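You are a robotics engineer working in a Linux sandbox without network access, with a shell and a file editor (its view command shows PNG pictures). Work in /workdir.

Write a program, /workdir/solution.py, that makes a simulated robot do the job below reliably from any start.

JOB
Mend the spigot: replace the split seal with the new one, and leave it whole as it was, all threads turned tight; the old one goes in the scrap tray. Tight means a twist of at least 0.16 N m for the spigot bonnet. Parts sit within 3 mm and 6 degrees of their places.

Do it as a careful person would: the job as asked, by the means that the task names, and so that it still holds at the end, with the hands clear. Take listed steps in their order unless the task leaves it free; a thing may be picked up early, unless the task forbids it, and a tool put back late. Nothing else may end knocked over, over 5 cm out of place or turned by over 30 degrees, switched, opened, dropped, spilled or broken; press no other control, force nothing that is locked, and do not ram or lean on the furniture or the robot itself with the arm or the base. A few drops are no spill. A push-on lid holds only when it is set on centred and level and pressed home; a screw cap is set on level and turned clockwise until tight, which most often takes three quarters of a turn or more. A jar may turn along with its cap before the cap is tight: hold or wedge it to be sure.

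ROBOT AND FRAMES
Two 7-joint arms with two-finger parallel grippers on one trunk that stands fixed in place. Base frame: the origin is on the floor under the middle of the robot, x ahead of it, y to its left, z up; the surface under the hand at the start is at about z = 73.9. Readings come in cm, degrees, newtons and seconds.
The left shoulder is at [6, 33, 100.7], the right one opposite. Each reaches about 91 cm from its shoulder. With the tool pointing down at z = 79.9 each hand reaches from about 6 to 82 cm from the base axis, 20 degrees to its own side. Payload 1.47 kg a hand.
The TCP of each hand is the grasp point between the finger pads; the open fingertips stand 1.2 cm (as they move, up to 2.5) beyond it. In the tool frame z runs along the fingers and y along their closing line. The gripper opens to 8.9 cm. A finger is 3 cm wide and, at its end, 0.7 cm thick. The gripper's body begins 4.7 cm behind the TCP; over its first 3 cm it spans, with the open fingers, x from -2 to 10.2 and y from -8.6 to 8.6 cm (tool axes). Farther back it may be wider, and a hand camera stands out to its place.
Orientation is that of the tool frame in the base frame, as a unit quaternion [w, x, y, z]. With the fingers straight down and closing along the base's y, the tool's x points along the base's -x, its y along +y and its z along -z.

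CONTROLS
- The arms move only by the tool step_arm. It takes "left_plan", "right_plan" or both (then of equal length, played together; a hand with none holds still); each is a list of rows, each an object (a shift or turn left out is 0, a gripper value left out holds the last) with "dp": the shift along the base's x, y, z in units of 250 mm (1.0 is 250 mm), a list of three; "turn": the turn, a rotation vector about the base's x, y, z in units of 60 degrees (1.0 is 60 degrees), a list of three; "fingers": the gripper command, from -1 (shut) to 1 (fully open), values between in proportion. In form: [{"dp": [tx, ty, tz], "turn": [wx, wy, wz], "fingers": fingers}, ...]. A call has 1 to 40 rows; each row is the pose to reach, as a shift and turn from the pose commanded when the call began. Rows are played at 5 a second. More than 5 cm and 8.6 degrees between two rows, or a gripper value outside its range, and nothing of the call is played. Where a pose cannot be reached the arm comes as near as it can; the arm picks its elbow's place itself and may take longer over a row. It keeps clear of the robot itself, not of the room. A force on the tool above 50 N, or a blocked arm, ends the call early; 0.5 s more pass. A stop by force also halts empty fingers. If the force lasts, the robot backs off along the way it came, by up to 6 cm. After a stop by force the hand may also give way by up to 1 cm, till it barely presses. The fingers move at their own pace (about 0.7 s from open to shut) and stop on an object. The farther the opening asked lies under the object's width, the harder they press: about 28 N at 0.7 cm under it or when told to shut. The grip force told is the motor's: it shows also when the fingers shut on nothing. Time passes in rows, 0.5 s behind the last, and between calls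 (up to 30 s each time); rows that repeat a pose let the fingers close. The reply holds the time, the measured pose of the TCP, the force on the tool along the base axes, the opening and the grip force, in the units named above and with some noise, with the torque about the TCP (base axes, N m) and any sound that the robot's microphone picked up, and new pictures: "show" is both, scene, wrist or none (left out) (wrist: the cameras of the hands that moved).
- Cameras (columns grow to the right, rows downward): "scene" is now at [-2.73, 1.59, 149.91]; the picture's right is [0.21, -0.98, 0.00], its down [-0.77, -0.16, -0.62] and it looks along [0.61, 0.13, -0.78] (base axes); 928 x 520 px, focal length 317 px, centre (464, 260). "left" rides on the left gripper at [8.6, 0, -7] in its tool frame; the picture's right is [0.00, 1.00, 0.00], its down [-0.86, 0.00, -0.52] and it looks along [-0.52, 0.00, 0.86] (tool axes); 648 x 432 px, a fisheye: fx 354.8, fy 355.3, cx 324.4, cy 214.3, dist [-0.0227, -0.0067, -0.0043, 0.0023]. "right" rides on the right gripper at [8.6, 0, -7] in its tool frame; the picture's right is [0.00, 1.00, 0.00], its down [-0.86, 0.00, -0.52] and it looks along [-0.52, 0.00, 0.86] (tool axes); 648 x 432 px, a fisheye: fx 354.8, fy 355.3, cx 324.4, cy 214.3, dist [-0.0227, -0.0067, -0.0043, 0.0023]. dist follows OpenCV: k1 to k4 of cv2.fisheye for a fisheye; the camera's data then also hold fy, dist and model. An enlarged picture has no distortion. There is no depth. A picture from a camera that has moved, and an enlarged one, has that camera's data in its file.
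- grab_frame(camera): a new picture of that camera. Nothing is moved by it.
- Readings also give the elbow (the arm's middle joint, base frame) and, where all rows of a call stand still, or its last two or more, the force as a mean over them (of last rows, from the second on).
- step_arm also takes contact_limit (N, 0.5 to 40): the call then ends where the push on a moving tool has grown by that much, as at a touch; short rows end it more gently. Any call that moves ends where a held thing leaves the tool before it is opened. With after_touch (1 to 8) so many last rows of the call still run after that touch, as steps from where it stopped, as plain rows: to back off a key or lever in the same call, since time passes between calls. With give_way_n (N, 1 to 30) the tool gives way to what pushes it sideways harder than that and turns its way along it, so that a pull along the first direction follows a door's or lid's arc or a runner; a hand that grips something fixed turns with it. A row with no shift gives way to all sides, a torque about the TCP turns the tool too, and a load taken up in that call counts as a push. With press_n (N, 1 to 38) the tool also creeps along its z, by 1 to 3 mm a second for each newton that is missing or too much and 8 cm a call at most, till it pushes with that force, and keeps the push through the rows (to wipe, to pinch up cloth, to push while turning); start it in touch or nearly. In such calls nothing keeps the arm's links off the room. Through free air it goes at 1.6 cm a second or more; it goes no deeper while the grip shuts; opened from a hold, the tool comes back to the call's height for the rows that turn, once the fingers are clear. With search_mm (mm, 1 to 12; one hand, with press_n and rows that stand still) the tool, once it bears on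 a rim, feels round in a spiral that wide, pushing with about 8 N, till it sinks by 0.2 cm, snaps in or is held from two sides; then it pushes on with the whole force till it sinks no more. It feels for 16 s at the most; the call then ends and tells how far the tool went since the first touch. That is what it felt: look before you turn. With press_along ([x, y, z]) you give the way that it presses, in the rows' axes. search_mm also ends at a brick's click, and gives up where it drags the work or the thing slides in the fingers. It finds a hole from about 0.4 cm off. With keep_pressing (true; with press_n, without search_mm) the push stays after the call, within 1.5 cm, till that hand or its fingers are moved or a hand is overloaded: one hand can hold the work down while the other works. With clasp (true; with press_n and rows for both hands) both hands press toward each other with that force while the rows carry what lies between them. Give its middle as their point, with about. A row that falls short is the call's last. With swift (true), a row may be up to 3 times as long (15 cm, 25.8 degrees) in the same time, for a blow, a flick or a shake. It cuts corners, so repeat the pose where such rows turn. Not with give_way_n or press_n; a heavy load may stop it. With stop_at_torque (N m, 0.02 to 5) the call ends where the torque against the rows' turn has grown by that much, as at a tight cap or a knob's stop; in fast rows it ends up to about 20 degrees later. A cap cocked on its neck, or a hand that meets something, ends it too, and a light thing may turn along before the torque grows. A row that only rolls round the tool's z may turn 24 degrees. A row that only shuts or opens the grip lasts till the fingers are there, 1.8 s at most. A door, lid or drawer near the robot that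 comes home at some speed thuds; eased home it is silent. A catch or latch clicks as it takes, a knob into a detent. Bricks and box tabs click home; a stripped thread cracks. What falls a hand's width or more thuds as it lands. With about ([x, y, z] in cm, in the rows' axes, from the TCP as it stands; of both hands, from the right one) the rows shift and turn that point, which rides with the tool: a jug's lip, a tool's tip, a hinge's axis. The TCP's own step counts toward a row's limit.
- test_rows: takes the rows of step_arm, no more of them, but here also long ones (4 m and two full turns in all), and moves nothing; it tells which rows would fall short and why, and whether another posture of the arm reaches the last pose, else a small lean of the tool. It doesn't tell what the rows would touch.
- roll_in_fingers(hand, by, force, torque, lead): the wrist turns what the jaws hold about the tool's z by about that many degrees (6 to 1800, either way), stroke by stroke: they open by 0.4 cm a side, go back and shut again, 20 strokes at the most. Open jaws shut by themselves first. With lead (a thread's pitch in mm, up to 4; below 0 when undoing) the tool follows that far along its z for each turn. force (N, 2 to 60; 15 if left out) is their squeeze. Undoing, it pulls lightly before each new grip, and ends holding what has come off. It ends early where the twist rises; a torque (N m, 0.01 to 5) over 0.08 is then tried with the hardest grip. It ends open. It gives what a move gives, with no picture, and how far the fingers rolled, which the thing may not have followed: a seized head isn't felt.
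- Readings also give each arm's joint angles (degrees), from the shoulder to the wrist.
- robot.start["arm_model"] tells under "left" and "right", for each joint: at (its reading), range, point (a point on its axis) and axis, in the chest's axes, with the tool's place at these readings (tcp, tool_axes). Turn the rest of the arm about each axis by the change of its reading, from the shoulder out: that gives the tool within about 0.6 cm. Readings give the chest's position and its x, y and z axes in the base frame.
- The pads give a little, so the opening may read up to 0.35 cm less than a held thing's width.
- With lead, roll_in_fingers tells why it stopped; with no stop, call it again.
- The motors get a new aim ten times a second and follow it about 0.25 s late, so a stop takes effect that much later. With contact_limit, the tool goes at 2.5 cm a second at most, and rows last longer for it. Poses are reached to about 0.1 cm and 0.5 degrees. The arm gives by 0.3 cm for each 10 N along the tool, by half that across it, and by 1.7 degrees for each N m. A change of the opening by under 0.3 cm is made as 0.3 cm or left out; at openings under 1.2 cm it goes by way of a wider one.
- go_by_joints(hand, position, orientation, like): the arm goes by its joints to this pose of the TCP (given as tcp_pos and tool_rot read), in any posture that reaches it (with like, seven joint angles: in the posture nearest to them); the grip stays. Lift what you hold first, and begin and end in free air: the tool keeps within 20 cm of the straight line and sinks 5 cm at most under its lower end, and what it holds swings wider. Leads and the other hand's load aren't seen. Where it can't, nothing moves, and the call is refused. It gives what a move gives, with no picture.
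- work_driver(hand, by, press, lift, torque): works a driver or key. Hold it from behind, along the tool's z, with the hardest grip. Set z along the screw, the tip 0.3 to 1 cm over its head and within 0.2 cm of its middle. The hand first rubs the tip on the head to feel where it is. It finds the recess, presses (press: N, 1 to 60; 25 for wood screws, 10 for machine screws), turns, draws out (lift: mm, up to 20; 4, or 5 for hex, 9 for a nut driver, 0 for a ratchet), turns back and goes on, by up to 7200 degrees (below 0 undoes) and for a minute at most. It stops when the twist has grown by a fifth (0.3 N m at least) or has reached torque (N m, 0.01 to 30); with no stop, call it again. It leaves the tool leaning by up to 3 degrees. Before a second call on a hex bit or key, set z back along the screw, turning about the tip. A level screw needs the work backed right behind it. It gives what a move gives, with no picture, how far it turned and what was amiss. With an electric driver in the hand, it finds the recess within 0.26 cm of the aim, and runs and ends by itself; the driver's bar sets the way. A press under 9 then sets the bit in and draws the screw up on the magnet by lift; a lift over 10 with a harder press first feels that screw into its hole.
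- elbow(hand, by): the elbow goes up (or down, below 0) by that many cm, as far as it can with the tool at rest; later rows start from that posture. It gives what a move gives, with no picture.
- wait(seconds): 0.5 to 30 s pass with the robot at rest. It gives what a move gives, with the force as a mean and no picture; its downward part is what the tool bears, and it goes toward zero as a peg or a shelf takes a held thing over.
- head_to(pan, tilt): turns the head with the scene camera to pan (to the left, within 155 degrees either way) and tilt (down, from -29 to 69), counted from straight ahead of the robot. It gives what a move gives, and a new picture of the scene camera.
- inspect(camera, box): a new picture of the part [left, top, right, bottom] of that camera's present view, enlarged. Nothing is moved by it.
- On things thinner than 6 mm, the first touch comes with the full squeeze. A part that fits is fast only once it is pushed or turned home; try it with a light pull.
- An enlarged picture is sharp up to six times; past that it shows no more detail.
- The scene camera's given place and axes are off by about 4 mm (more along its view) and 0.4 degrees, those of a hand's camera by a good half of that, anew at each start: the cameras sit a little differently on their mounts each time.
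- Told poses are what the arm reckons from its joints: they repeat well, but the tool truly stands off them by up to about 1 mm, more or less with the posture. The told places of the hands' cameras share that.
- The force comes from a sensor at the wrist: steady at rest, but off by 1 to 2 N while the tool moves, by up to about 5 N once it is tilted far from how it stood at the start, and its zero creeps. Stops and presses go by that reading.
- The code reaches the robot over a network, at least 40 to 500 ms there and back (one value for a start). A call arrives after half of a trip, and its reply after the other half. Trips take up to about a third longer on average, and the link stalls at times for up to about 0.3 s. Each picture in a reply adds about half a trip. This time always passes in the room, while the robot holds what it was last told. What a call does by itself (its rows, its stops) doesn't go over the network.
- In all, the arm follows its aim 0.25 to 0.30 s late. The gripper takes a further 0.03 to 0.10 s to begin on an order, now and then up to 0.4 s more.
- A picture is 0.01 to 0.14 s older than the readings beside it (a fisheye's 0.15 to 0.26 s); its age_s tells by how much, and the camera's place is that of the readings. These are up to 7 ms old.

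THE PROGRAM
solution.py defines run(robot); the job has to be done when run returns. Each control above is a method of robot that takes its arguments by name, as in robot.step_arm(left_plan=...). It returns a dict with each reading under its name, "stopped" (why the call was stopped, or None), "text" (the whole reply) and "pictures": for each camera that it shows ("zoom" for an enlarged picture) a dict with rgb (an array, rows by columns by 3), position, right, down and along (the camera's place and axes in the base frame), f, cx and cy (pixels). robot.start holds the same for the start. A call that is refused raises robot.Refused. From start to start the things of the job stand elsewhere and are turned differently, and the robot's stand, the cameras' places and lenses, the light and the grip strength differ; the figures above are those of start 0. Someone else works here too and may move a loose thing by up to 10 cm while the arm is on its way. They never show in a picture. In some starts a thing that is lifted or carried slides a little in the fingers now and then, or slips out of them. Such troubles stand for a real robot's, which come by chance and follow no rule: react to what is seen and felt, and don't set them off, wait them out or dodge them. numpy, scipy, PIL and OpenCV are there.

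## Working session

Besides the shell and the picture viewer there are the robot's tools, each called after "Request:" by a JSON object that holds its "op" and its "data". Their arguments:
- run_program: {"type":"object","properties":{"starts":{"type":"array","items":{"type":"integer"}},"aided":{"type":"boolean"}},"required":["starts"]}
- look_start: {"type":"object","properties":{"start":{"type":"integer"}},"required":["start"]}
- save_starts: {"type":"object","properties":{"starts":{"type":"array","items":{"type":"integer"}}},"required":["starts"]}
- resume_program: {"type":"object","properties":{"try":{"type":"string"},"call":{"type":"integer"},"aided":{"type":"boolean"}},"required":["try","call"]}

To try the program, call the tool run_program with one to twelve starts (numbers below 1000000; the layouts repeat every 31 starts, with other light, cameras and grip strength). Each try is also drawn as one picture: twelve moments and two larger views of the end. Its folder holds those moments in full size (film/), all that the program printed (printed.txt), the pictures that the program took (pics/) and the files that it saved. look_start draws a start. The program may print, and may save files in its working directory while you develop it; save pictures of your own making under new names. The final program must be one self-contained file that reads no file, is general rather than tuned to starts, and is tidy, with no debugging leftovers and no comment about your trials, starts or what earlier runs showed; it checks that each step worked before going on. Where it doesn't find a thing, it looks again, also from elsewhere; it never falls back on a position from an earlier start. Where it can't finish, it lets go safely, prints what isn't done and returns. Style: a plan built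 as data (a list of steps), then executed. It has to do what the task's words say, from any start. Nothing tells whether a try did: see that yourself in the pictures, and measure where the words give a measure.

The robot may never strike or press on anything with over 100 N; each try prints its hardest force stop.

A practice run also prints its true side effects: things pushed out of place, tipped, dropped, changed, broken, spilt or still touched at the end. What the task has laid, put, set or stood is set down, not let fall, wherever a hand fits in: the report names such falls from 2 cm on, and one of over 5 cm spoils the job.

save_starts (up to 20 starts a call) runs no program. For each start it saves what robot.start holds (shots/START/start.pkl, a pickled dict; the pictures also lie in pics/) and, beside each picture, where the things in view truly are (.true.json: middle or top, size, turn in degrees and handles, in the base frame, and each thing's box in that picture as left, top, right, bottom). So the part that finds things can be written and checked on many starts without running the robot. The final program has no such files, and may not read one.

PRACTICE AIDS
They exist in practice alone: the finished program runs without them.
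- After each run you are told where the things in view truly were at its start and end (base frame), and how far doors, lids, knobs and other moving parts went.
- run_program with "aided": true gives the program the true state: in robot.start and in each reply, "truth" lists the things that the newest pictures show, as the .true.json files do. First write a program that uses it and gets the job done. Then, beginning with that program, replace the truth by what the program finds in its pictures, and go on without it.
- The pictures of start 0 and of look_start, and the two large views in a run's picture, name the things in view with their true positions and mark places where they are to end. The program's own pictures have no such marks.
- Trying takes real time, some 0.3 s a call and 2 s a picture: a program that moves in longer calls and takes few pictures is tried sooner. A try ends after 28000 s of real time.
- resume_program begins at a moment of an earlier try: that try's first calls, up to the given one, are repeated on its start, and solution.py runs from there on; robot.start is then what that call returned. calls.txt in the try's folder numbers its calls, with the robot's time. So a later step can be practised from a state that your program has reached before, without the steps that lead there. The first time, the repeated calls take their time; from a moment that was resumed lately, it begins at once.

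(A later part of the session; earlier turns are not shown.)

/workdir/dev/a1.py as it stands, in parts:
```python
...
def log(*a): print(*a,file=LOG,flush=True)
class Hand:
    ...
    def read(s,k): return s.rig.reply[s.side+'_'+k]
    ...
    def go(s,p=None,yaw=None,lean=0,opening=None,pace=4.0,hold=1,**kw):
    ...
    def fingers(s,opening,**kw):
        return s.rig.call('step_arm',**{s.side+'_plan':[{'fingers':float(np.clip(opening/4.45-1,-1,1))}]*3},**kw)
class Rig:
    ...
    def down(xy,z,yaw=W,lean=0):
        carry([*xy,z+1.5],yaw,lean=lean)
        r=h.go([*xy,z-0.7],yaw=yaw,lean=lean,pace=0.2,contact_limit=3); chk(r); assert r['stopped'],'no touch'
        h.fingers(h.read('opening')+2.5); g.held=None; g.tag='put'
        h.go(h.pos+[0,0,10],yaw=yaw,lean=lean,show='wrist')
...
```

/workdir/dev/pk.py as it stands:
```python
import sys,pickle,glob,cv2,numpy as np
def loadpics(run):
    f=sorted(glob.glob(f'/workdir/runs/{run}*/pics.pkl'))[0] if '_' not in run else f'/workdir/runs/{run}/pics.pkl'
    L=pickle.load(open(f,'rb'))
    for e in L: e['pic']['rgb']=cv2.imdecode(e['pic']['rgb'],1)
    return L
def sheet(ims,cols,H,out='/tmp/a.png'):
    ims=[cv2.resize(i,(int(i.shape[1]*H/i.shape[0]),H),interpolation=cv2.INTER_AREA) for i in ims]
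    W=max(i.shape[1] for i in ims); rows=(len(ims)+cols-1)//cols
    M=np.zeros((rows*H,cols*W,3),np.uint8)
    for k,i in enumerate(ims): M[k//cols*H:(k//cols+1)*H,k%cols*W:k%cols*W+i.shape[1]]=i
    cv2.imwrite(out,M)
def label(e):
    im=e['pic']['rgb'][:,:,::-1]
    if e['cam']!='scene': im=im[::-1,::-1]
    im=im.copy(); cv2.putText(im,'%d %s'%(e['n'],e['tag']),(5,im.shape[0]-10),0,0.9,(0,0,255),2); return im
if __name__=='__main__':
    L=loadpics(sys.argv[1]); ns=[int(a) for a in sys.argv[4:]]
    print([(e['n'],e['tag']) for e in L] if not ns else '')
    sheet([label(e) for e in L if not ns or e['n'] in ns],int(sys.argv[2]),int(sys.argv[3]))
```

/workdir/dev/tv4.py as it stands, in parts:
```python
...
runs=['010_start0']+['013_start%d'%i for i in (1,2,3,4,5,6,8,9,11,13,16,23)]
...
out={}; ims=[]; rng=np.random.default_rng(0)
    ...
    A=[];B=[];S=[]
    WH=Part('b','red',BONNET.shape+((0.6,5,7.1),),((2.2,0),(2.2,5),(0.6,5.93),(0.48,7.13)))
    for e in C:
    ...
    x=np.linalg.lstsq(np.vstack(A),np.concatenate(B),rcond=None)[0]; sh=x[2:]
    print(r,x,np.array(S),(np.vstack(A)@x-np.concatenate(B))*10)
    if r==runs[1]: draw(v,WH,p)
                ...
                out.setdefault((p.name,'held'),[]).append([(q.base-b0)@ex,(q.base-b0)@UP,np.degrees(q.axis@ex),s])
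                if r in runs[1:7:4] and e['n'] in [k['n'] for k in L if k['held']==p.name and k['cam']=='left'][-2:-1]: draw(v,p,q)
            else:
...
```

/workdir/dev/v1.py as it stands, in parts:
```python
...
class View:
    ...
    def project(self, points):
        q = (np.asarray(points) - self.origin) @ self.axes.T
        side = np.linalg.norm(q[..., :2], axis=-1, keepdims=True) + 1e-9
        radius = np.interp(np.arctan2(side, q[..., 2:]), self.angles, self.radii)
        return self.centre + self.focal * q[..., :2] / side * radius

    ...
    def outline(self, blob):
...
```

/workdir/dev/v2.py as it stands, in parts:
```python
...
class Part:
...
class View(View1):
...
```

```bash
cd /workdir && python3 - <<'E'
s=open('dev/v2.py').read()
a=s.index("SEAL = "); b=s.index("NEW = ")
s=s[:a]+'''SEAL = ((1.1, 0.0, 0.35), (1.27, 0.35, 2.17), (0.75, 2.17, 3.8))
SEAL_RIMS = ((1.1, 0.0), (1.27, 0.35), (1.27, 2.17), (0.75, 2.17), (0.75, 3.8))
BONNET = Part('spigot bonnet', 'red', ((2.19, 0, 4.95),), ((2.19, 0), (1.75, 0), (2.19, 4.95), (0.66, 4.95)))
STEM = Part('spigot stem', 'red', ((1.19, 0, 2), (0.9, 2, 3.6), (0.59, 3.6, 6.2)), ((1.19, 0), (1.19, 2), (0.59, 5), (0.45, 6.2)))
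'''+s[b:]
open('dev/v2.py','w').write(s)
s=open('dev/tv4.py').read()
s=s.replace("((2.2,0),(2.2,5),(0.6,5.93),(0.48,7.13))","((2.19,0),(2.19,4.95),(0.59,5.93),(0.45,7.13))").replace("((0.6,5,7.1),)","((0.59,4.95,7.13),)").replace("print(r,x,np.array(S),(np.vstack(A)@x-np.concatenate(B))*10)","print(r,x,np.array(S))")
s=s.replace("                if r in runs[1:7:4]","                if abs((q.base-b0)@ex)>0.35 or s<0.45: print('BAD',r,e['n'],p.name,out[(p.name,'held')][-1],e['opening'])\n                if r in runs[1:7:4]")
open('dev/tv4.py','w').write(s)
E
python3 dev/tv4.py
```

```text
010_start0 [-0.03 -0.06  0.14 -0.08  0.38] [0.72 0.78 0.75 0.74]
013_start1 [-0.01  0.03  0.14  0.19 -0.35] [0.7  0.77 0.75 0.74]
013_start2 [ 0.1  -0.01  0.27 -0.02  0.13] [0.72 0.79 0.78 0.76]
013_start3 [-0.02  0.02  0.11 -0.12 -0.06] [0.68 0.72 0.73 0.69]
BAD 013_start3 82 spigot bonnet [np.float64(-0.17653821105226916), np.float64(-0.17183109837083066), np.float64(0.8397336291762459), np.float32(0.20035659)] 0.0
013_start4 [-0.   -0.07  0.11 -0.04  0.34] [0.71 0.76 0.77 0.75]
BAD 013_start4 26 spigot stem [np.float64(-0.6324472352119951), np.float64(1.1806898449889616), np.float64(13.484444062564922), np.float32(0.6024844)] 1.81
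BAD 013_start4 68 spigot stem [np.float64(-1.6409660558349515), np.float64(-0.12827822993571658), np.float64(11.987071664082873), np.float32(0.5734876)] 1.81
013_start5 [ 0.01  0.03 -0.01 -0.25  0.2 ] [0.69 0.75 0.73 0.72]
013_start6 [-0.02  0.04 -0.17  0.07 -0.06] [0.72 0.77 0.75 0.74]
013_start8 [-0.04  0.    0.03  0.02  0.29] [0.71 0.77 0.75 0.74]
BAD 013_start8 51 new seal [np.float64(0.43683544703493565), np.float64(0.47456611996830134), np.float64(-0.2980390949490447), np.float32(0.39513767)] 0.0
013_start9 [-0.03 -0.    0.3   0.14 -0.18] [0.68 0.77 0.73 0.73]
013_start11 [ 0.03  0.04  0.08 -0.14  0.11] [0.7  0.76 0.72 0.71]
BAD 013_start11 35 split seal [np.float64(-0.3554803594789533), np.float64(-0.3528513240008522), np.float64(1.881955605514138), np.float32(0.640197)] 1.5
BAD 013_start11 39 split seal [np.float64(-0.3586725550428527), np.float64(-0.27342644851725595), np.float64(2.805747869057417), np.float32(0.559388)] 1.5
013_start13 [ 0.03 -0.03  0.06 -0.05  0.11] [0.69 0.76 0.77 0.73]
013_start16 [ 0.04 -0.03  0.01  0.11  0.41] [0.68 0.75 0.72 0.73]
013_start23 [-0.03 -0.07 -0.02 -0.13  0.51] [0.68 0.75 0.73 0.69]
('new seal', 'held') 31 mean [-0.18 -0.33 -1.25  0.65] sd [0.14 0.17 1.02 0.06] max [0.44 0.49 2.56 0.71] minfit 0.4
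('new seal', 'high') 11 mean [0.05 0.05 0.7 ] sd [0.07 0.06 0.03] max [0.18 0.15 0.73] minfit 0.64
('new seal', 'low') 10 mean [0.04 0.04 0.61] sd [0.06 0.05 0.06] max [0.15 0.11 0.7 ] minfit 0.52
('spigot bonnet', 'held') 57 mean [-0.06 -0.09  0.1   0.66] sd [0.07 0.06 0.5  0.08] max [0.2  0.23 1.38 0.78] minfit 0.2
('spigot bonnet', 'high') 22 mean [0.02 0.01 0.78] sd [0.06 0.06 0.02] max [0.15 0.13 0.82] minfit 0.75
('spigot bonnet', 'low') 10 mean [0.11 0.04 0.65] sd [0.09 0.04 0.04] max [0.26 0.1  0.7 ] minfit 0.59
('spigot stem', 'held') 64 mean [-0.05 -0.05  0.5   0.68] sd [0.22 0.17 2.28 0.05] max [ 1.64  1.18 13.48  0.78] minfit 0.5
('spigot stem', 'high') 21 mean [0.01 0.03 0.69] sd [0.09 0.07 0.01] max [0.19 0.15 0.71] minfit 0.65
('spigot stem', 'low') 10 mean [0.1  0.06 0.65] sd [0.1  0.05 0.03] max [0.3  0.13 0.68] minfit 0.6
('split seal', 'held') 27 mean [-0.22 -0.35 -0.6   0.59] sd [0.06 0.07 1.55 0.04] max [0.36 0.49 3.04 0.66] minfit 0.52
('split seal', 'high') 8 mean [0.01 0.   0.65] sd [0.06 0.08 0.02] max [0.12 0.13 0.68] minfit 0.62
0.022291451193100914
```

```bash
cd /workdir && cat > dev/tv6.py <<'E'
import sys,time; sys.path.insert(0,'dev')
from pk import *; from v2 import *
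runs=['010_start0']+['013_start%d'%i for i in (1,3,4,5,6,8,9,11,16,23)]
ims=[]
for r in runs:
    L=loadpics(r); k=[i for i,e in enumerate(L) if e['tag']=='put' and e['cam']=='left'][2]; e=L[k]; v=View(e['pic'])
    t=[t for t in e['truth'] if t['name']=='split seal'][0]; c=v.project(np.array(t['centre'])).astype(int)
    y0=max(c[1]-90,0); sl=np.s_[y0:y0+180,c[0]-110:c[0]+110]
    q=v.red+0.12*v.blue
    A=v.rgb[sl][...,::-1].astype(np.uint8); B=cv2.applyColorMap(np.clip((q[sl]+0.1)/0.3*255,0,255).astype(np.uint8),cv2.COLORMAP_JET)
    ims+= [A,B]
    m=np.zeros(q.shape,np.uint8); cv2.circle(m,tuple(c.tolist()),12,1,-1); m=m>0
    y=(v.blue<-0.5); y[c[1]-35:c[1]+35,c[0]-30:c[0]+30]=0; y&=v.light>4.5
    f=lambda a:np.percentile(a,[5,50,95]).round(2)
    print(r,'seal q',f(q[m]),'r',f(v.red[m]),'b',f(v.blue[m]),'| tray q',f(q[y]),'b',f(v.blue[y]))
sheet(ims,6,220)
E
python3 dev/tv6.py
```

```text
010_start0 seal q [0.15 0.18 0.21] r [0.22 0.25 0.29] b [-0.65 -0.59 -0.52] | tray q [0.04 0.08 0.11] b [-1.66 -0.89 -0.69]
013_start1 seal q [0.11 0.12 0.13] r [0.18 0.19 0.21] b [-0.64 -0.59 -0.57] | tray q [0.01 0.05 0.07] b [-1.71 -0.87 -0.67]
013_start3 seal q [0.14 0.17 0.19] r [0.21 0.24 0.27] b [-0.71 -0.61 -0.54] | tray q [0.03 0.06 0.09] b [-1.52 -1.01 -0.68]
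013_start4 seal q [0.13 0.16 0.19] r [0.2  0.24 0.27] b [-0.69 -0.62 -0.53] | tray q [0.02 0.06 0.09] b [-1.62 -0.95 -0.7 ]
013_start5 seal q [0.12 0.15 0.18] r [0.19 0.23 0.26] b [-0.69 -0.62 -0.54] | tray q [0.01 0.05 0.08] b [-1.7  -0.98 -0.76]
013_start6 seal q [0.11 0.14 0.18] r [0.18 0.22 0.26] b [-0.72 -0.64 -0.56] | tray q [-0.02  0.04  0.06] b [-1.8  -0.96 -0.76]
013_start8 seal q [0.15 0.18 0.2 ] r [0.22 0.25 0.28] b [-0.7  -0.63 -0.57] | tray q [0.03 0.06 0.09] b [-1.6  -0.97 -0.74]
013_start9 seal q [0.12 0.13 0.15] r [0.19 0.2  0.23] b [-0.62 -0.58 -0.55] | tray q [0.03 0.06 0.08] b [-1.62 -0.77 -0.63]
013_start11 seal q [0.16 0.19 0.22] r [0.22 0.26 0.3 ] b [-0.66 -0.6  -0.51] | tray q [0.04 0.08 0.11] b [-1.52 -0.89 -0.68]
013_start16 seal q [0.11 0.13 0.18] r [0.19 0.2  0.26] b [-0.69 -0.62 -0.6 ] | tray q [0.   0.03 0.07] b [-1.9  -1.11 -0.77]
013_start23 seal q [0.14 0.14 0.19] r [0.21 0.21 0.27] b [-0.66 -0.57 -0.55] | tray q [0.03 0.08 0.1 ] b [-1.61 -0.84 -0.65]
```

View /tmp/a.png

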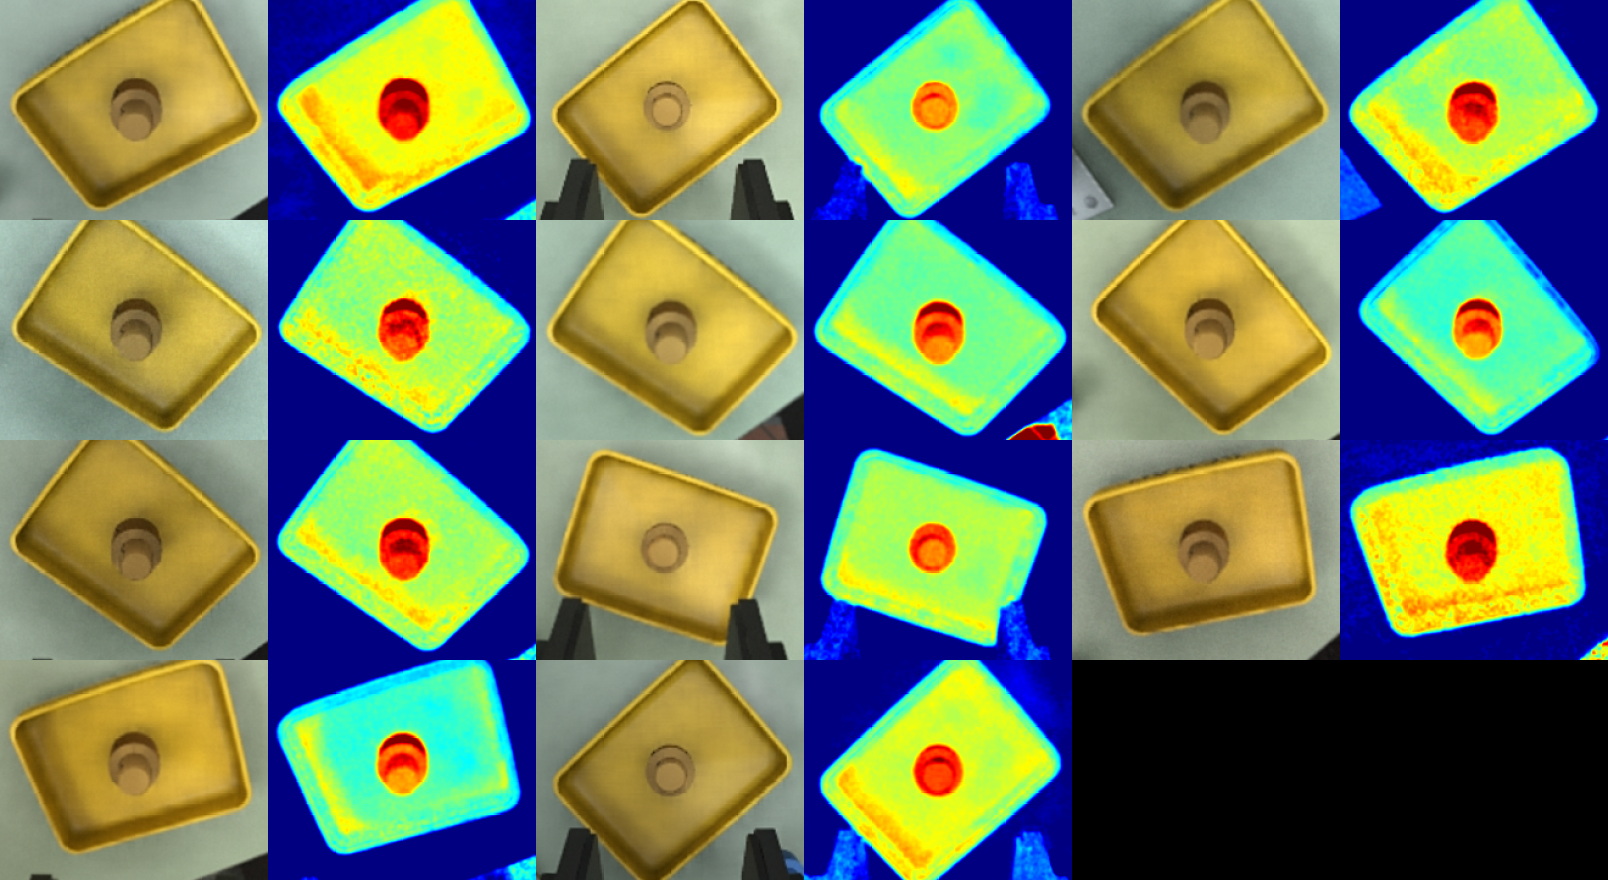

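Create /workdir/dev/sol.py:
```python
"""Mend the spigot: open it, swap the split seal for the new one, and close it tight again.

The job is the list of steps in PLAN. Each step looks before it acts and checks its result;
after a setback (a part that slipped, was moved or did not seat) it is taken up again from
what is then seen. Lengths are in cm, angles in degrees, forces in newtons.
"""
from dataclasses import dataclass, replace
from itertools import chain, product

import cv2
import numpy as np
from scipy import ndimage
from scipy.spatial.transform import Rotation

UP = np.array([0.0, 0.0, 1.0])
TABLE = 74.0
NECK = 9.05            # top of the spigot's open neck, above the table
BORE = 1.4             # inner radius of that neck
TRAY = (5.5, 4.25)     # half length and half width of the scrap tray

FULL_OPENING = 8.9
FINGER_TIP = 2.45      # how far shut fingers reach beyond the TCP
WRIST_REACH = 62.0     # from the shoulder to the wrist joint
WORK_YAW = 90.0        # at the spigot the hand's camera looks along the table

TIGHT = 0.16           # N m that the bonnet has to bear
TIGHTEN_TO = 0.3
HARDEST_PUSH = 38.0
ATTEMPTS = 6


class Setback(Exception):
    """A step did not come off; it may be tried again."""


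# ---------------------------------------------------------------- parts and poses

def unit(vectors):
    return vectors / np.linalg.norm(vectors, axis=-1, keepdims=True)


def heading(angle):
    """The level direction at this angle from the base's x."""
    angle = np.radians(angle)
    return np.stack([np.cos(angle), np.sin(angle), 0 * angle], axis=-1)


def angle_of(vector):
    return np.degrees(np.arctan2(vector[1], vector[0]))


def apart(a, b):
    """The level distance between points."""
    return np.linalg.norm(np.subtract(a, b)[..., :2], axis=-1)


def wrapped(angle):
    return (angle + 180) % 360 - 180


@dataclass(frozen=True)
class Pose:
    """Where a round part is: the middle of its base, and the direction of its axis."""
    base: np.ndarray
    axis: np.ndarray

    def at(self, height):
        return self.base + np.multiply.outer(height, self.axis)

    def moved(self, twist, pivot):
        """Shifted by twist[:3] and turned about the pivot by the rotation vector twist[3:]."""
        turn = Rotation.from_rotvec(twist[3:], degrees=True)
        return Pose(pivot + turn.apply(self.base - pivot) + twist[:3], turn.apply(self.axis))

    @property
    def upright(self):
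        return self.axis[2] > 0.7

    @property
    def lying(self):
        return abs(self.axis[2]) <= 0.7


@dataclass(frozen=True)
class Part:
    """A round part; heights count from its base along its axis."""
    name: str
    colour: str
    shape: tuple        # stacked cylinders: (radius, from, to)
    rims: tuple         # circles that show as edges: (radius, height)
    seat: float         # height of its base above the table when it is fitted
    hold: float         # height of the TCP in an upright grip
    width: float        # the opening in that grip
    waist: float        # where it is taken in any other grip
    paint: float = 0.0  # height at which its colour begins
    droop: float = 0.0  # how far its top end sinks when it lies

    @property
    def length(self):
        return self.shape[-1][2]

    @property
    def radius(self):
        return max(radius for radius, _, _ in self.shape)

    def above(self, height):
        """What is left of the part above this height."""
        return replace(self, rims=tuple(rim for rim in self.rims if rim[1] >= height),
                       shape=tuple((r, max(low, height), high) for r, low, high in self.shape
                                   if high > height))

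    def surface(self, pose):
        """Points on each of its cylinders."""
        across = unit(np.cross(pose.axis, UP if pose.lying else heading(0.0)))
        ring = heading(np.arange(0, 360, 15.0))[:, :2] @ [across, np.cross(pose.axis, across)]
        return np.array([np.concatenate([centre + r * ring for centre in pose.at(np.linspace(low, high, 3))])
                         for r, low, high in self.shape])


BONNET = Part('bonnet', 'red', shape=((2.19, 0, 4.95),),
              rims=((2.19, 0), (1.75, 0), (2.19, 4.95), (0.66, 4.95)),
              seat=7.87, hold=3.45, width=4.4, waist=2.6)
STEM = Part('stem', 'red', shape=((1.19, 0, 2), (0.9, 2, 3.6), (0.59, 3.6, 6.2)),
            rims=((1.19, 0), (1.19, 2), (0.59, 5), (0.45, 6.2)),
            seat=8.8, hold=4.7, width=1.8, waist=2.1, paint=5.0, droop=8.0)
NEW_SEAL = Part('new seal', 'blue', shape=((1.1, 0, 0.35), (1.27, 0.35, 2.17), (0.75, 2.17, 3.8)),
                rims=((1.1, 0), (1.27, 0.35), (1.27, 2.17), (0.75, 2.17), (0.75, 3.8)),
                seat=6.6, hold=5.1, width=1.5, waist=2.1)
OLD_SEAL = replace(NEW_SEAL, name='split seal', colour='tan')
CLOSED = replace(BONNET, name='bonnet with the stem showing',
                 shape=BONNET.shape + ((0.59, 4.95, 7.13),),
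                 rims=((2.19, 0), (2.19, 4.95), (0.59, 5.93), (0.45, 7.13)))


@dataclass(frozen=True)
class Stance:
    """A pose of a hand. Its camera looks toward yaw; lean tilts the fingers to the camera's side."""
    tcp: np.ndarray
    yaw: float
    lean: float = 0.0

    @property
    def rotation(self):
        return Rotation.from_euler('ZY', [self.yaw, 180 + self.lean], degrees=True)

    @property
    def overhang(self):
        """How far the lowest corner of a finger is under the TCP."""
        lean = np.radians(self.lean)
        return FINGER_TIP * np.cos(lean) + 1.5 * abs(np.sin(lean))

    def shifted(self, by):
        return replace(self, tcp=self.tcp + by)

    def level_at(self, z):
        return self.shifted((z - self.tcp[2]) * UP)

    def toward(self, other, share):
        return Stance(self.tcp + share * (other.tcp - self.tcp), self.yaw + share * (other.yaw - self.yaw),
                      self.lean + share * (other.lean - self.lean))

    def to_tool(self, pose):
        back = self.rotation.inv()
        return Pose(back.apply(pose.base - self.tcp), back.apply(pose.axis))

    def from_tool(self, pose):
        return Pose(self.tcp + self.rotation.apply(pose.base), self.rotation.apply(pose.axis))


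# ---------------------------------------------------------------- seeing

class View:
    """A picture with its camera, and the colours in it balanced on the pale green table."""

    def __init__(self, picture, hand=None):
        mount = hand.mount if hand else np.zeros(6)
        told = np.array([picture['right'], picture['down'], picture['along']], float)
        self.origin = picture['position'] + mount[:3] @ told
        self.axes = Rotation.from_rotvec(mount[3:], degrees=True).as_matrix().T @ told
        self.fingers = (hand.stance, hand.opening) if hand else None

        self.focal = np.array([picture['f'], picture.get('fy', picture['f'])])
        self.centre = np.array([picture['cx'], picture['cy']])
        self.angles = np.linspace(0, 1.4, 2000)
        if picture.get('model') == 'fisheye':
            self.radii = self.angles * np.polyval([*picture['dist'][::-1], 1], self.angles ** 2)
        else:
            self.radii = np.tan(self.angles)

        self.rgb = cv2.GaussianBlur(picture['rgb'].astype(np.float32), (0, 0), 0.8)
        logs = np.log(cv2.GaussianBlur(self.rgb, (0, 0), 0.6) + 6)
        self.light = logs[..., 1]
        self.red, self.blue = logs[..., 0] - self.light, logs[..., 2] - self.light
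        table = ((abs(self.red + self.blue + 0.24) < 0.11) & (abs(self.red - self.blue) < 0.2)
                 & (self.light > 4.3))
        if table.mean() > 0.02:
            self.red -= np.median(self.red[table]) + 0.11
            self.blue -= np.median(self.blue[table]) + 0.11

    def project(self, points):
        local = (points - self.origin) @ self.axes.T
        aside = np.linalg.norm(local[..., :2], axis=-1, keepdims=True) + 1e-9
        radius = np.interp(np.arctan2(aside, local[..., 2:]), self.angles, self.radii)
        return self.centre + self.focal * local[..., :2] / aside * radius

    def rays(self, pixels):
        flat = (pixels - self.centre) / self.focal
        radius = np.linalg.norm(flat, axis=-1, keepdims=True) + 1e-9
        angle = np.interp(radius, self.radii, self.angles)
        return np.concatenate([flat / radius * np.sin(angle), np.cos(angle)], axis=-1) @ self.axes

    def hit(self, rays, z):
        """Where the rays meet this level."""
        return self.origin + rays * (z - self.origin[2]) / np.minimum(rays[..., 2:], -1e-3)

    @staticmethod
    def sample(image, pixels, border=cv2.BORDER_REPLICATE):
        return cv2.remap(image, pixels.astype(np.float32), None, cv2.INTER_LINEAR, borderMode=border)

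    def mask(self, colour):
        r, b = self.red, self.blue
        if colour == 'table':
            sure = maybe = (abs(r + b + 0.25) < 0.09) & (abs(r - b) < 0.08) & (self.light > 4.0)
        elif colour == 'red':
            sure, maybe = r + 1.5 * np.minimum(b, 0) > 0.25, (r > 0.2) & (r > -b)
        elif colour == 'blue':
            sure, maybe = (b - r > 0.55) & (b > 0.15), (b - r > 0.35) & (b > 0.05)
        elif colour == 'yellow':
            sure = maybe = (b < -0.45) & (r + 0.15 * b < 0.1)
        else:
            sure = maybe = (b < -0.3) & (r + 0.15 * b > 0.08) & (r < -0.65 * b)
        core = cv2.morphologyEx(sure.astype(np.uint8), cv2.MORPH_OPEN, np.ones((3, 3)))
        return cv2.dilate(core, np.ones((7, 7))) & maybe

    def patches(self, colour):
        """The outlines of the patches of this colour."""
        outlines, _ = cv2.findContours(self.mask(colour), cv2.RETR_EXTERNAL, cv2.CHAIN_APPROX_NONE)
        return [outline[:, 0] for outline in outlines]

    def edges(self, part, pose):
        """Points on those edges of the part that the camera can see, and the edges' directions."""
        eye = self.origin - pose.base
        outward = eye - (eye @ pose.axis) * pose.axis
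        plane = unit(np.array([outward, np.cross(pose.axis, outward)]))
        points, tangents = [], []
        for radius, height in part.rims:
            turns = np.linspace(0, 360, int(16 + 20 * radius), endpoint=False)
            points.append(pose.at(height) + radius * heading(turns)[:, :2] @ plane)
            tangents.append(heading(turns + 90)[:, :2] @ plane)
        for (radius, low, high), side in product(part.shape, (-1, 1)):
            heights = np.arange(low + 0.15, high - 0.1, 0.25)
            turn = side * np.degrees(np.arccos(min(radius / np.linalg.norm(outward), 1)))
            points.append(pose.at(heights) + radius * heading(turn)[:2] @ plane)
            tangents.append(np.tile(pose.axis, (len(heights), 1)))
        points, tangents = np.concatenate(points), np.concatenate(tangents)

        sight = points[:, None] + np.arange(0.1, 7, 0.1)[:, None] * unit(self.origin - points)[:, None]
        along = (sight - pose.base) @ pose.axis
        aside = np.linalg.norm(sight - pose.at(along), axis=-1)
        hidden = np.any([(aside < radius - 0.02) & (along > low + 0.01) & (along < high - 0.01)
                         for radius, low, high in part.shape], axis=(0, 2))
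        if self.fingers:
            stance, opening = self.fingers
            x, y, z = np.moveaxis((sight - stance.tcp) @ stance.rotation.as_matrix(), -1, 0)
            behind = (abs(x) < 1.55) & (abs(abs(y) - opening / 2 - 0.6) < 0.7) & (z < FINGER_TIP + 0.1)
            hidden |= behind.any(axis=1) & (behind.any(axis=1).mean() < 0.8)
        return points[~hidden], tangents[~hidden]

    def fit(self, part, pose, shifts, turns=(), pivot=None):
        """Move the pose, by up to the given shifts and turns, till its edges lie on the picture's.

        Returns the pose and how sharply its edges show, from 0 to 1.
        """
        twists = np.array([[*shift, 0, 0, 0] for shift in shifts] + [[0, 0, 0, *turn] for turn in turns])
        pivot = pose.at(part.length / 2) if pivot is None else pivot
        first, amounts = pose, np.zeros(len(twists))
        for scale in (1, 0.3, 0.1):
            points, tangents = self.edges(part, pose)
            pixels = self.project(points)
            normals = unit(self.project(points + 0.02 * tangents) - pixels + 1e-9)[:, ::-1] * [-1, 1]
            flow = twists[:, None, :3] + np.cross(np.radians(twists[:, None, 3:]), points - pivot)
            across = ((self.project(points + flow / 100) - pixels) * normals).sum(axis=-1) * 100
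            reach = abs(across).max(axis=1) * scale

            # Edge strength along each normal, in quarters of a pixel.
            half = int(4 * reach.sum()) + 4
            offsets = np.arange(-half - 2, half + 3)[:, None] / 4
            colours = self.sample(self.rgb, pixels[:, None] + offsets * normals[:, None])
            slope = np.linalg.norm(colours[:, 4:] - colours[:, :-4], axis=-1)
            strength = slope / (slope + 8)

            ranges = [np.linspace(-scale, scale, 2 * int(np.clip(r / 1.5, 5, 14)) + 1) for r in reach]
            steps = np.stack(np.meshgrid(*ranges), axis=-1).reshape(-1, len(ranges))
            scores = strength[np.arange(len(points)), (4 * steps @ across + half + 0.5).astype(int)].mean(axis=1)
            best = np.argmax(scores - 0.02 * ((amounts + steps) ** 2).sum(axis=1))
            amounts += steps[best]
            pose = first.moved(amounts @ twists, pivot)
        return pose, scores[best]

    def overlap(self, part, pose, patch):
        """How well the coloured portion of the part covers the patch, from 0 to 1."""
        drawn, seen = np.zeros((2, *self.light.shape), np.uint8)
        for cylinder in part.above(part.paint).surface(pose):
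            cv2.fillConvexPoly(drawn, cv2.convexHull(self.project(cylinder).round().astype(np.int32)), 1)
        cv2.fillPoly(seen, [patch], 1)
        return np.count_nonzero(drawn & seen) / np.count_nonzero(drawn | seen)


@dataclass(frozen=True)
class Sighting:
    """A patch that has the colour and about the size of a part, if that part is at this place."""
    patch: np.ndarray
    ray: np.ndarray
    place: np.ndarray
    misfit: float


def sightings(view, part, level):
    """What could be the part, were its base at this level."""
    painted = part.above(part.paint)
    span = 1.08 * np.sqrt(sum(2 * radius * (high - low) for radius, low, high in painted.shape))
    for patch in view.patches(part.colour):
        rays = view.rays(cv2.convexHull(patch)[:, 0])
        moments = cv2.moments(patch)
        if moments['m00'] < 4:
            continue
        ray = view.rays(np.array([moments['m10'], moments['m01']]) / moments['m00'])
        middle = view.hit(ray, level + (part.paint + part.length) / 2)
        size = np.sqrt(abs(np.cross(rays, np.roll(rays, 1, axis=0)).sum(axis=0) @ ray) / 2)
        misfit = abs(np.log(size * np.linalg.norm(middle - view.origin) / span))
        if ray[2] < -0.3 and misfit < 0.55:
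            yield Sighting(patch, ray, np.array([*middle[:2], level]), misfit)


# ---------------------------------------------------------------- what is on the table

class Bench:
    """What is known of the table: its bare places, and where the things of the job are."""

    def __init__(self):
        self.cells = np.stack(np.meshgrid(np.arange(10.0, 115), np.arange(-80.0, 81), [TABLE],
                                          indexing='ij'), axis=-1)[:, :, 0]
        self.bare = np.zeros(self.cells.shape[:2], bool)
        self.spigot = None      # foot of its axis
        self.pipe = heading(0.0)
        self.tray = None        # its middle, and the direction of its long side
        self.fitted = [OLD_SEAL, STEM, BONNET]
        self.loose = {}         # part: pose

    def notice(self, view):
        """Take in what a picture shows of the table, the tray and the new seal."""
        seen = view.sample(view.mask('table'), view.project(self.cells), cv2.BORDER_CONSTANT)
        self.bare |= ndimage.binary_opening(seen, np.ones((2, 2)))
        for patch in view.patches('yellow'):
            rays = view.rays(patch)
            middle, sides, angle = cv2.minAreaRect(view.hit(rays, TABLE + 1.1)[:, :2].astype(np.float32))
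            middle = np.array([*middle, TABLE])
            excess = np.sort(sides)[::-1] - 2 * np.array(TRAY)
            if rays[:, 2].max() < -0.5 and np.all(abs(excess - 1.2) < 2) and self.bare_round(middle, 9) > 0.3:
                self.tray = Pose(middle, heading(angle + 90.0 * (sides[1] > sides[0])))
        if NEW_SEAL in self.loose:
            last = self.loose[NEW_SEAL].base
            places = [place for place in self.places_of(view, NEW_SEAL) if apart(place, last) < 13]
            if len(places) == 1 and apart(places[0], last) > 3:
                self.loose[NEW_SEAL] = Pose(places[0], UP)

    def bare_round(self, point, radius):
        """The share of the table that is bare on a circle round the point."""
        return self.bare[abs(apart(self.cells, point) - radius) < 1].sum() / (4 * np.pi * radius)

    def places_of(self, view, part):
        """Places on the table where the picture shows something like the part, the likeliest first."""
        found = sorted(sightings(view, part, TABLE), key=lambda sighting: sighting.misfit)
        return [sighting.place for sighting in found
                if self.bare_round(sighting.place, 4) > 0.3 or self.floor(sighting.place) > TABLE]

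    def on_plate(self, points, margin=0.0):
        offset = points - self.spigot
        return ((abs(offset @ self.pipe - 1) < 5.5 + margin)
                & (abs(offset @ np.cross(UP, self.pipe)) < 6 + margin))

    def in_tray(self, points, margin=0.0):
        offset = points - self.tray.base
        return ((abs(offset @ self.tray.axis) < TRAY[0] + margin)
                & (abs(offset @ np.cross(UP, self.tray.axis)) < TRAY[1] + margin))

    def floor(self, point):
        """The level on which a loose part rests here."""
        raised = (self.spigot is not None and self.on_plate(point)) or (self.tray and self.in_tray(point))
        return TABLE + 0.45 * bool(raised)

    def seated(self, part, raised=0.0):
        return Pose(self.spigot + (part.seat + raised) * UP, UP)

    def perched(self, pose):
        """Is a part in this pose up on the spigot?"""
        return pose.base[2] > TABLE + 6 and apart(pose.base, self.spigot) < 3

    def obstacles(self, without=None):
        """Points on all that a hand must keep off. What is not known rises like a ramp."""
        unknown = np.maximum.accumulate(self.bare, axis=0) & ~self.bare
        points = [part.surface(pose).reshape(-1, 3)[::2] for part, pose in self.loose.items() if part != without]
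        if self.spigot is not None:
            unknown &= ~self.on_plate(self.cells, 1.5)
            points += [part.surface(self.seated(part)).reshape(-1, 3)[::2] for part in self.fitted]
            body = [(x, y, z) for x, y, z in product(np.arange(-2, 7.1), (-2.7, -1.8, 0, 1.8, 2.7), (3, 6, NECK))
                    if np.hypot(x, y) < 2.2 or (x > 0 and abs(y) < 2 and z < NECK) or x > 4]
            points.append(self.spigot + np.array(body) @ [self.pipe, np.cross(UP, self.pipe), UP])
        if self.tray:
            unknown &= ~self.in_tray(self.cells, 2)
            rim = self.in_tray(self.cells, 0.5) & ~self.in_tray(self.cells, -0.5)
            points.append(self.cells[rim] + 2.2 * UP)
        depth = ndimage.distance_transform_edt(unknown)
        ramp = (depth > 2) & (depth < 16)
        points.append(self.cells[ramp] + np.outer(2 * depth[ramp] - 3.5, UP))
        return np.concatenate(points)

    def free_spots(self):
        """Places with bare table all round, each with the room that it has."""
        taken = ~self.bare | self.in_tray(self.cells, 1) | self.on_plate(self.cells, 1)
        for part, pose in self.loose.items():
            taken |= apart(self.cells, pose.at(part.length / 2)) < 3
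        room = ndimage.distance_transform_edt(~taken)[::2, ::2]
        return zip(self.cells[::2, ::2][room > 4.5], room[room > 4.5])

    def recognise(self, view, part, near):
        """The pose in which a close picture shows a loose part, or None."""
        found = []
        for sighting in sightings(view, part, TABLE):
            if apart(sighting.place, near) < 14:
                found.append(self._resting(view, part, sighting))
        if apart(near, self.spigot) < 14:
            found.append(self.on_spigot(view, part))
        pose, score = max(found, key=lambda pair: pair[1], default=(None, 0))
        return pose if score > 0.5 else None

    def _resting(self, view, part, sighting):
        """The likeliest way in which the part rests where it is sighted, and how well that fits."""
        droop = np.radians(part.droop)
        lying = heading(np.arange(0, 360, 15.0)) * np.cos(droop) - np.sin(droop) * UP
        middle, found = (part.paint + part.length) / 2, []
        for axis in (UP, -UP, *lying):
            lift = -part.surface(Pose(-middle * axis, axis))[..., 2].min()
            centre = view.hit(sighting.ray, self.floor(view.hit(sighting.ray, TABLE + lift)) + lift)
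            guess = Pose(centre - middle * axis, axis)
            pose, sharpness = view.fit(part, guess, 0.5 * np.eye(3)[:2], [9 * UP] if guess.lying else [], centre)
            found.append((pose, np.sqrt(sharpness * view.overlap(part, pose, sighting.patch))))
            if pose.upright and found[-1][1] > 0.77:
                break
        return max(found, key=lambda pair: pair[1])

    def on_spigot(self, view, part):
        """The likeliest pose of the part, were it upright on the spigot, and how well that fits."""
        found = [(None, 0)]
        patches = view.patches(part.colour)
        for raised in np.arange(0, 6.5, 0.8):
            guess = self.seated(part, raised)
            showing = part.above(NECK - part.seat - raised) if part.radius < BORE else part
            pose, sharpness = view.fit(showing, guess, [0.5 * UP, 0.4 * view.axes[0]])
            top = tuple(view.project(pose.at(part.length - 0.5)))
            for patch in patches:
                if cv2.pointPolygonTest(cv2.convexHull(patch), top, False) > 0:
                    found.append((pose, np.sqrt(sharpness * view.overlap(showing, pose, patch))))
        return max(found, key=lambda pair: pair[1])


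# ---------------------------------------------------------------- a hand

class Slipped(Setback):
    """The held part left the fingers."""


@dataclass
class Load:
    """A part in a hand. Its poses are in the tool's frame."""
    part: Part
    pose: Pose
    width: float
    lean: float         # of the hand that took it
    seen: Pose = None   # as the hand's camera measured it at the same moment


class Hand:
    """An arm with its gripper and its camera."""

    def __init__(self, robot, side):
        self.robot, self.side, self.reply = robot, side, robot.start
        model = robot.start['arm_model'][side]
        self.shoulder = np.add(robot.start['chest position'], model['point'][0])
        self.swing_sense = np.sign(model['axis'][0][2])
        self.roll_sense = -np.sign(np.dot(model['axis'][6], model['tool_axes'][2]))
        self.mount = np.zeros(6)    # error of the camera's place and turn, in its own axes
        self.load = None
        outward = np.sign(self.shoulder[1]) * heading(90.0)
        self.rest = np.array([*self.shoulder[:2], TABLE + 32]) + 42 * heading(0.0) + 12 * outward

    def read(self, name):
        return np.array(self.reply[f'{self.side}_{name}'], float)

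    @property
    def opening(self):
        return float(self.read('opening'))

    @property
    def rotation(self):
        return Rotation.from_quat(np.roll(self.read('tool_rot'), -1))

    @property
    def stance(self):
        """The measured pose; its yaw is counted the way that the wrist is wound."""
        tcp, (_, closing, along) = self.read('tcp_pos'), self.rotation.as_matrix().T
        wound = self.bearing(tcp) + 180 + self.roll_sense * self.read('joint angles')[6]
        yaw = wound + wrapped(angle_of(closing) - 90 - wound)
        return Stance(tcp, yaw, np.degrees(np.arctan2(-along @ heading(yaw), -along[2])))

    def bearing(self, point):
        return angle_of(point - self.shoulder)

    def unwound(self, stance):
        """The same stance, with the yaw that the wrist can reach without passing its stop."""
        bearing = self.bearing(stance.tcp)
        return replace(stance, yaw=bearing + (stance.yaw - bearing) % 360)

    def wrist(self, stance):
        along = stance.rotation.apply(UP)
        inward = -heading(self.bearing(stance.tcp))
        return stance.tcp - 24.7 * along + 7.6 * unit(inward - (inward @ along) * along)

    def reaches(self, stance):
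        return (22 < np.linalg.norm(self.wrist(stance) - self.shoulder) < WRIST_REACH
                and abs(wrapped(stance.yaw - self.bearing(stance.tcp))) > 25)

    def clearance(self, stance, opening, obstacles):
        """The least gap that gripper, camera and forearm leave to the obstacles and the table."""
        half, axes = opening / 2, stance.rotation.as_matrix()
        boxes = np.array([[(-1.5, half, -2), (1.5, half + 1.2, FINGER_TIP)],
                          [(-1.6, half, -3.5), (1.6, half + 3, -1)],
                          [(-2.2, 0, -8), (2.2, 5.7 + 0.65 * half, -3.5)],
                          [(-3.7, 0, -19), (3.7, 5.3, -8)],
                          [(3.7, 0, -12), (10.7, 1.8, -6.3)]])
        local = (obstacles - stance.tcp) @ axes
        local[:, 1] = abs(local[:, 1])
        gap = np.maximum(boxes[:, None, 0] - local, local - boxes[:, None, 1]).max(axis=2).min(initial=9)
        lowest = stance.tcp[2] + (boxes[2:] * axes[2]).min(axis=1).sum(axis=1).min()
        wrist = self.wrist(stance)
        arm = wrist + np.outer([0, 0.15, 0.3], self.shoulder + 15 * UP - wrist)
        arm_gap = np.linalg.norm(obstacles - arm[:, None], axis=2).min(initial=99) - 6.5
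        return min(gap, arm_gap, lowest - TABLE, wrist[2] - 6.5 - TABLE)

    def look(self):
        return View(self.robot.grab_frame(camera=self.side)['pictures'][self.side], self)

    def play(self, rows, **options):
        """Play the rows; returns why they were stopped, or None."""
        self.reply = self.robot.step_arm(**{f'{self.side}_plan': rows}, **options)
        stopped = self.reply['stopped']
        if self.load and (self.opening < 0.5 or 'left the tool' in (stopped or '')):
            raise Slipped(f'the {self.load.part.name} slipped out of the fingers')
        return stopped

    def move(self, goal, pace=3.0, **options):
        """Go straight to the stance, at so many cm a row; returns why it was stopped, or None."""
        start, goal = self.stance, self.unwound(goal)
        turn = abs(goal.yaw - start.yaw) + abs(goal.lean - start.lean)
        count = int(np.ceil(max(1, np.linalg.norm(goal.tcp - start.tcp) / pace, turn / 7.5)))
        path = [start.toward(goal, (i + 1) / count) for i in range(count)]
        tcp, rotation = start.tcp, self.rotation
        for first in range(0, count, 20):
            leg = path[first:first + 20]
            rows = [{'dp': ((stance.tcp - tcp) / 25).tolist(),
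                     'turn': ((stance.rotation * rotation.inv()).as_rotvec(degrees=True) / 60).tolist()}
                    for stance in leg]
            stopped = self.play(rows + rows[-1:], **options)
            if stopped:
                return stopped
            tcp, rotation = leg[-1].tcp, leg[-1].rotation
        return None

    def misses(self, goal):
        """How far the hand is off the stance; five degrees count as a cm."""
        turn = np.degrees((goal.rotation * self.rotation.inv()).magnitude())
        return max(np.linalg.norm(goal.tcp - self.stance.tcp), turn / 5)

    def settle(self, goal):
        """In free air, make good what is left of the way to the stance."""
        for _ in range(3):
            if self.misses(goal) > 0.08:
                self.move(goal)

    def nudge(self, by):
        """Shift the aim by so much, whatever the hand bears on."""
        return self.play([{'dp': (by / 25).tolist()}] * 3)

    def open_to(self, opening):
        self.play([{'fingers': float(np.clip(2 * opening / FULL_OPENING - 1, -1, 1))}] * 3)

    def felt(self):
        self.play([{}] * 3)
        return self.read('force')

    def ease(self, unloaded):
        """Give way till the force is back at its unloaded reading."""
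        for _ in range(8):
            force = self.read('force') - unloaded
            if np.linalg.norm(force) < 3:
                return
            self.nudge(force * [0.02, 0.02, 0.04])

    def release(self):
        self.load = None
        self.open_to(self.opening + 2.2)

    def roll(self, by, **options):
        """Turn the bonnet along its thread; returns why that ended, or an empty string."""
        self.reply = self.robot.roll_in_fingers(hand=self.side, by=by, lead=3 * np.sign(by).item(), **options)
        return self.reply['stopped'] or ''

    @property
    def tangled(self):
        """Has the elbow swung so far round that the shoulder is near its stop?"""
        swing = self.swing_sense * self.read('joint angles')[0] - self.bearing(self.stance.tcp)
        return abs(swing) > 85

    def untangle(self):
        """Take the plain posture, elbow up, in the same place."""
        stance = self.stance
        bearing = self.bearing(stance.tcp)
        plain = [self.swing_sense * bearing, 10, 0, 90, 0, 80, self.roll_sense * (stance.yaw - bearing - 180)]
        self.reply = self.robot.go_by_joints(hand=self.side, position=stance.tcp.tolist(),
                                             orientation=self.read('tool_rot').tolist(),
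                                             like=[float(angle) for angle in plain])


# ---------------------------------------------------------------- choosing grips and places

@dataclass(frozen=True)
class Choice:
    """A way to take or to set down a part."""
    cost: float
    hand: Hand
    stance: Stance
    width: float

    @property
    def opening(self):
        return min(max(self.width + 2.6, 4.5), FULL_OPENING)

    @property
    def hover(self):
        return self.stance.level_at(max(self.stance.tcp[2] + 6.5, TABLE + 12))


def cheapest(choices, obstacles):
    """The choice in reach that costs least, where a narrow clearance costs more; or None."""
    best, least = None, np.inf
    for choice in sorted(choices, key=lambda choice: choice.cost):
        if choice.cost >= least:
            break
        if choice.hand.reaches(choice.stance) and choice.hand.reaches(choice.hover):
            gap = min(choice.hand.clearance(choice.stance.toward(choice.hover, share), choice.opening, obstacles)
                      for share in (0, 0.3, 0.6, 1))
            cost = choice.cost + 2 * max(2 - gap, 0) ** 2
            if gap > -0.3 and cost < least:
                best, least = choice, cost
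    return best


def grips(part, pose, floor):
    """The ways to take a part: (stance, width, whether it is the upright grip)."""
    if pose.upright:
        for yaw in np.arange(0, 360, 15.0):
            yield Stance(pose.base + part.hold * UP, yaw), part.width, True
    if pose.lying:
        ways = [(angle_of(pose.axis) + turn, part.length if turn % 180 else 2 * part.radius)
                for turn in (0, 90, 180, 270)]
    else:
        ways = [(yaw, 2 * part.radius) for yaw in np.arange(0, 360, 30.0)]
    for (yaw, width), lean in product(ways, (-28, 0, 20, 35, 50, 62)):
        stance = Stance(pose.at(part.length / 2 if width == part.length else part.waist), yaw, lean)
        stance = stance.shifted(-1.2 * stance.rotation.apply(UP))
        if lean or not pose.upright:
            yield stance.level_at(max(stance.tcp[2], floor + 0.3 + stance.overhang)), width, False


def resting_lean(held, lean):
    """The lean at which a hand that took a part at this lean had best set it down: upright if it can."""
    if abs(held.axis[1]) < 0.5:
        upright = np.degrees(np.arctan2(held.axis[0], -held.axis[2]))
        for candidate in (upright, wrapped(upright - 90), wrapped(upright + 90)):
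            if -38 < candidate < 74:
                return float(np.clip(candidate, -30, 66))
    return lean


# ---------------------------------------------------------------- the job

class Job:
    """The steps of the job, and the handling that they share."""

    def __init__(self, robot):
        self.robot = robot
        self.hands = [Hand(robot, side) for side in ('left', 'right')]
        self.main = self.hands[0]   # the hand that works at the spigot
        self.bench = Bench()
        self.attempt = 0

    # -- getting about

    def look(self, hand=None):
        view = hand.look() if hand else View(self.robot.grab_frame(camera='scene')['pictures']['scene'])
        self.bench.notice(view)
        return view

    def way_is_clear(self, hand, start, goal, obstacles):
        count = int(max(apart(start.tcp, goal.tcp) / 2, abs(goal.yaw - start.yaw) / 12, 2))
        for share in np.linspace(0, 1, count + 1):
            stance = start.toward(goal, share)
            if hand.clearance(stance, hand.opening, obstacles) < 2 or stance.tcp[2] < TABLE + 7:
                return False
            if hand.load:
                points = hand.load.part.surface(stance.from_tool(hand.load.pose)).reshape(-1, 3)
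                under = obstacles[apart(obstacles, points.mean(axis=0)) < hand.load.part.length / 2 + 2.5]
                if points[:, 2].min() < under[:, 2].max(initial=TABLE + 1) + 1.8:
                    return False
        return True

    def cross(self, hand, goal):
        """Go to the stance over whatever is in the way: up, across and down."""
        start, goal = hand.stance, hand.unwound(goal)
        obstacles = self.bench.obstacles()
        path = [goal]
        sideways = apart(start.tcp, goal.tcp) > 1 or abs(goal.yaw - start.yaw) + abs(goal.lean - start.lean) > 8
        if sideways and not self.way_is_clear(hand, start, goal, obstacles):
            for z in np.arange(min(start.tcp[2], goal.tcp[2]), TABLE + 33):
                path = [start.level_at(max(z, start.tcp[2])), goal.level_at(max(z, goal.tcp[2])), goal]
                if self.way_is_clear(hand, path[0], path[1], obstacles):
                    break
        for stance in path:
            if hand.misses(stance) > 0.3 and hand.move(stance, pace=2.5 if hand.load else 3.5):
                raise Setback(f'the {hand.side} hand met something on its way')

    def withdraw(self, hand):
        """Take the hand to its own side, out of the way."""
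        if apart(hand.stance.tcp, hand.rest) > 3:
            stance = hand.stance
            self.cross(hand, Stance(hand.rest, stance.yaw + hand.bearing(hand.rest) - hand.bearing(stance.tcp)))

    def travel(self, hand, goal, opening=None):
        """Bring the hand to the stance, and check that it got there."""
        for other in self.hands:
            if other is not hand:
                self.withdraw(other)
        if opening and abs(hand.opening - opening) > 0.3:
            hand.open_to(opening)
        self.cross(hand, goal)
        if hand.misses(goal) > 1 and hand.tangled:
            self.withdraw(hand)
            hand.untangle()
            self.cross(hand, goal)
        hand.settle(goal)
        if hand.misses(goal) > 0.5:
            raise Setback(f'the {hand.side} hand cannot get to where it has to')

    def views_around(self, point):
        """Pictures from ever more places, for as long as they are asked for."""
        yield self.look()
        for ahead, left in ((0, 0), (-8, 22), (-8, -22), (-20, 0), (-8, -42), (-8, 42)):
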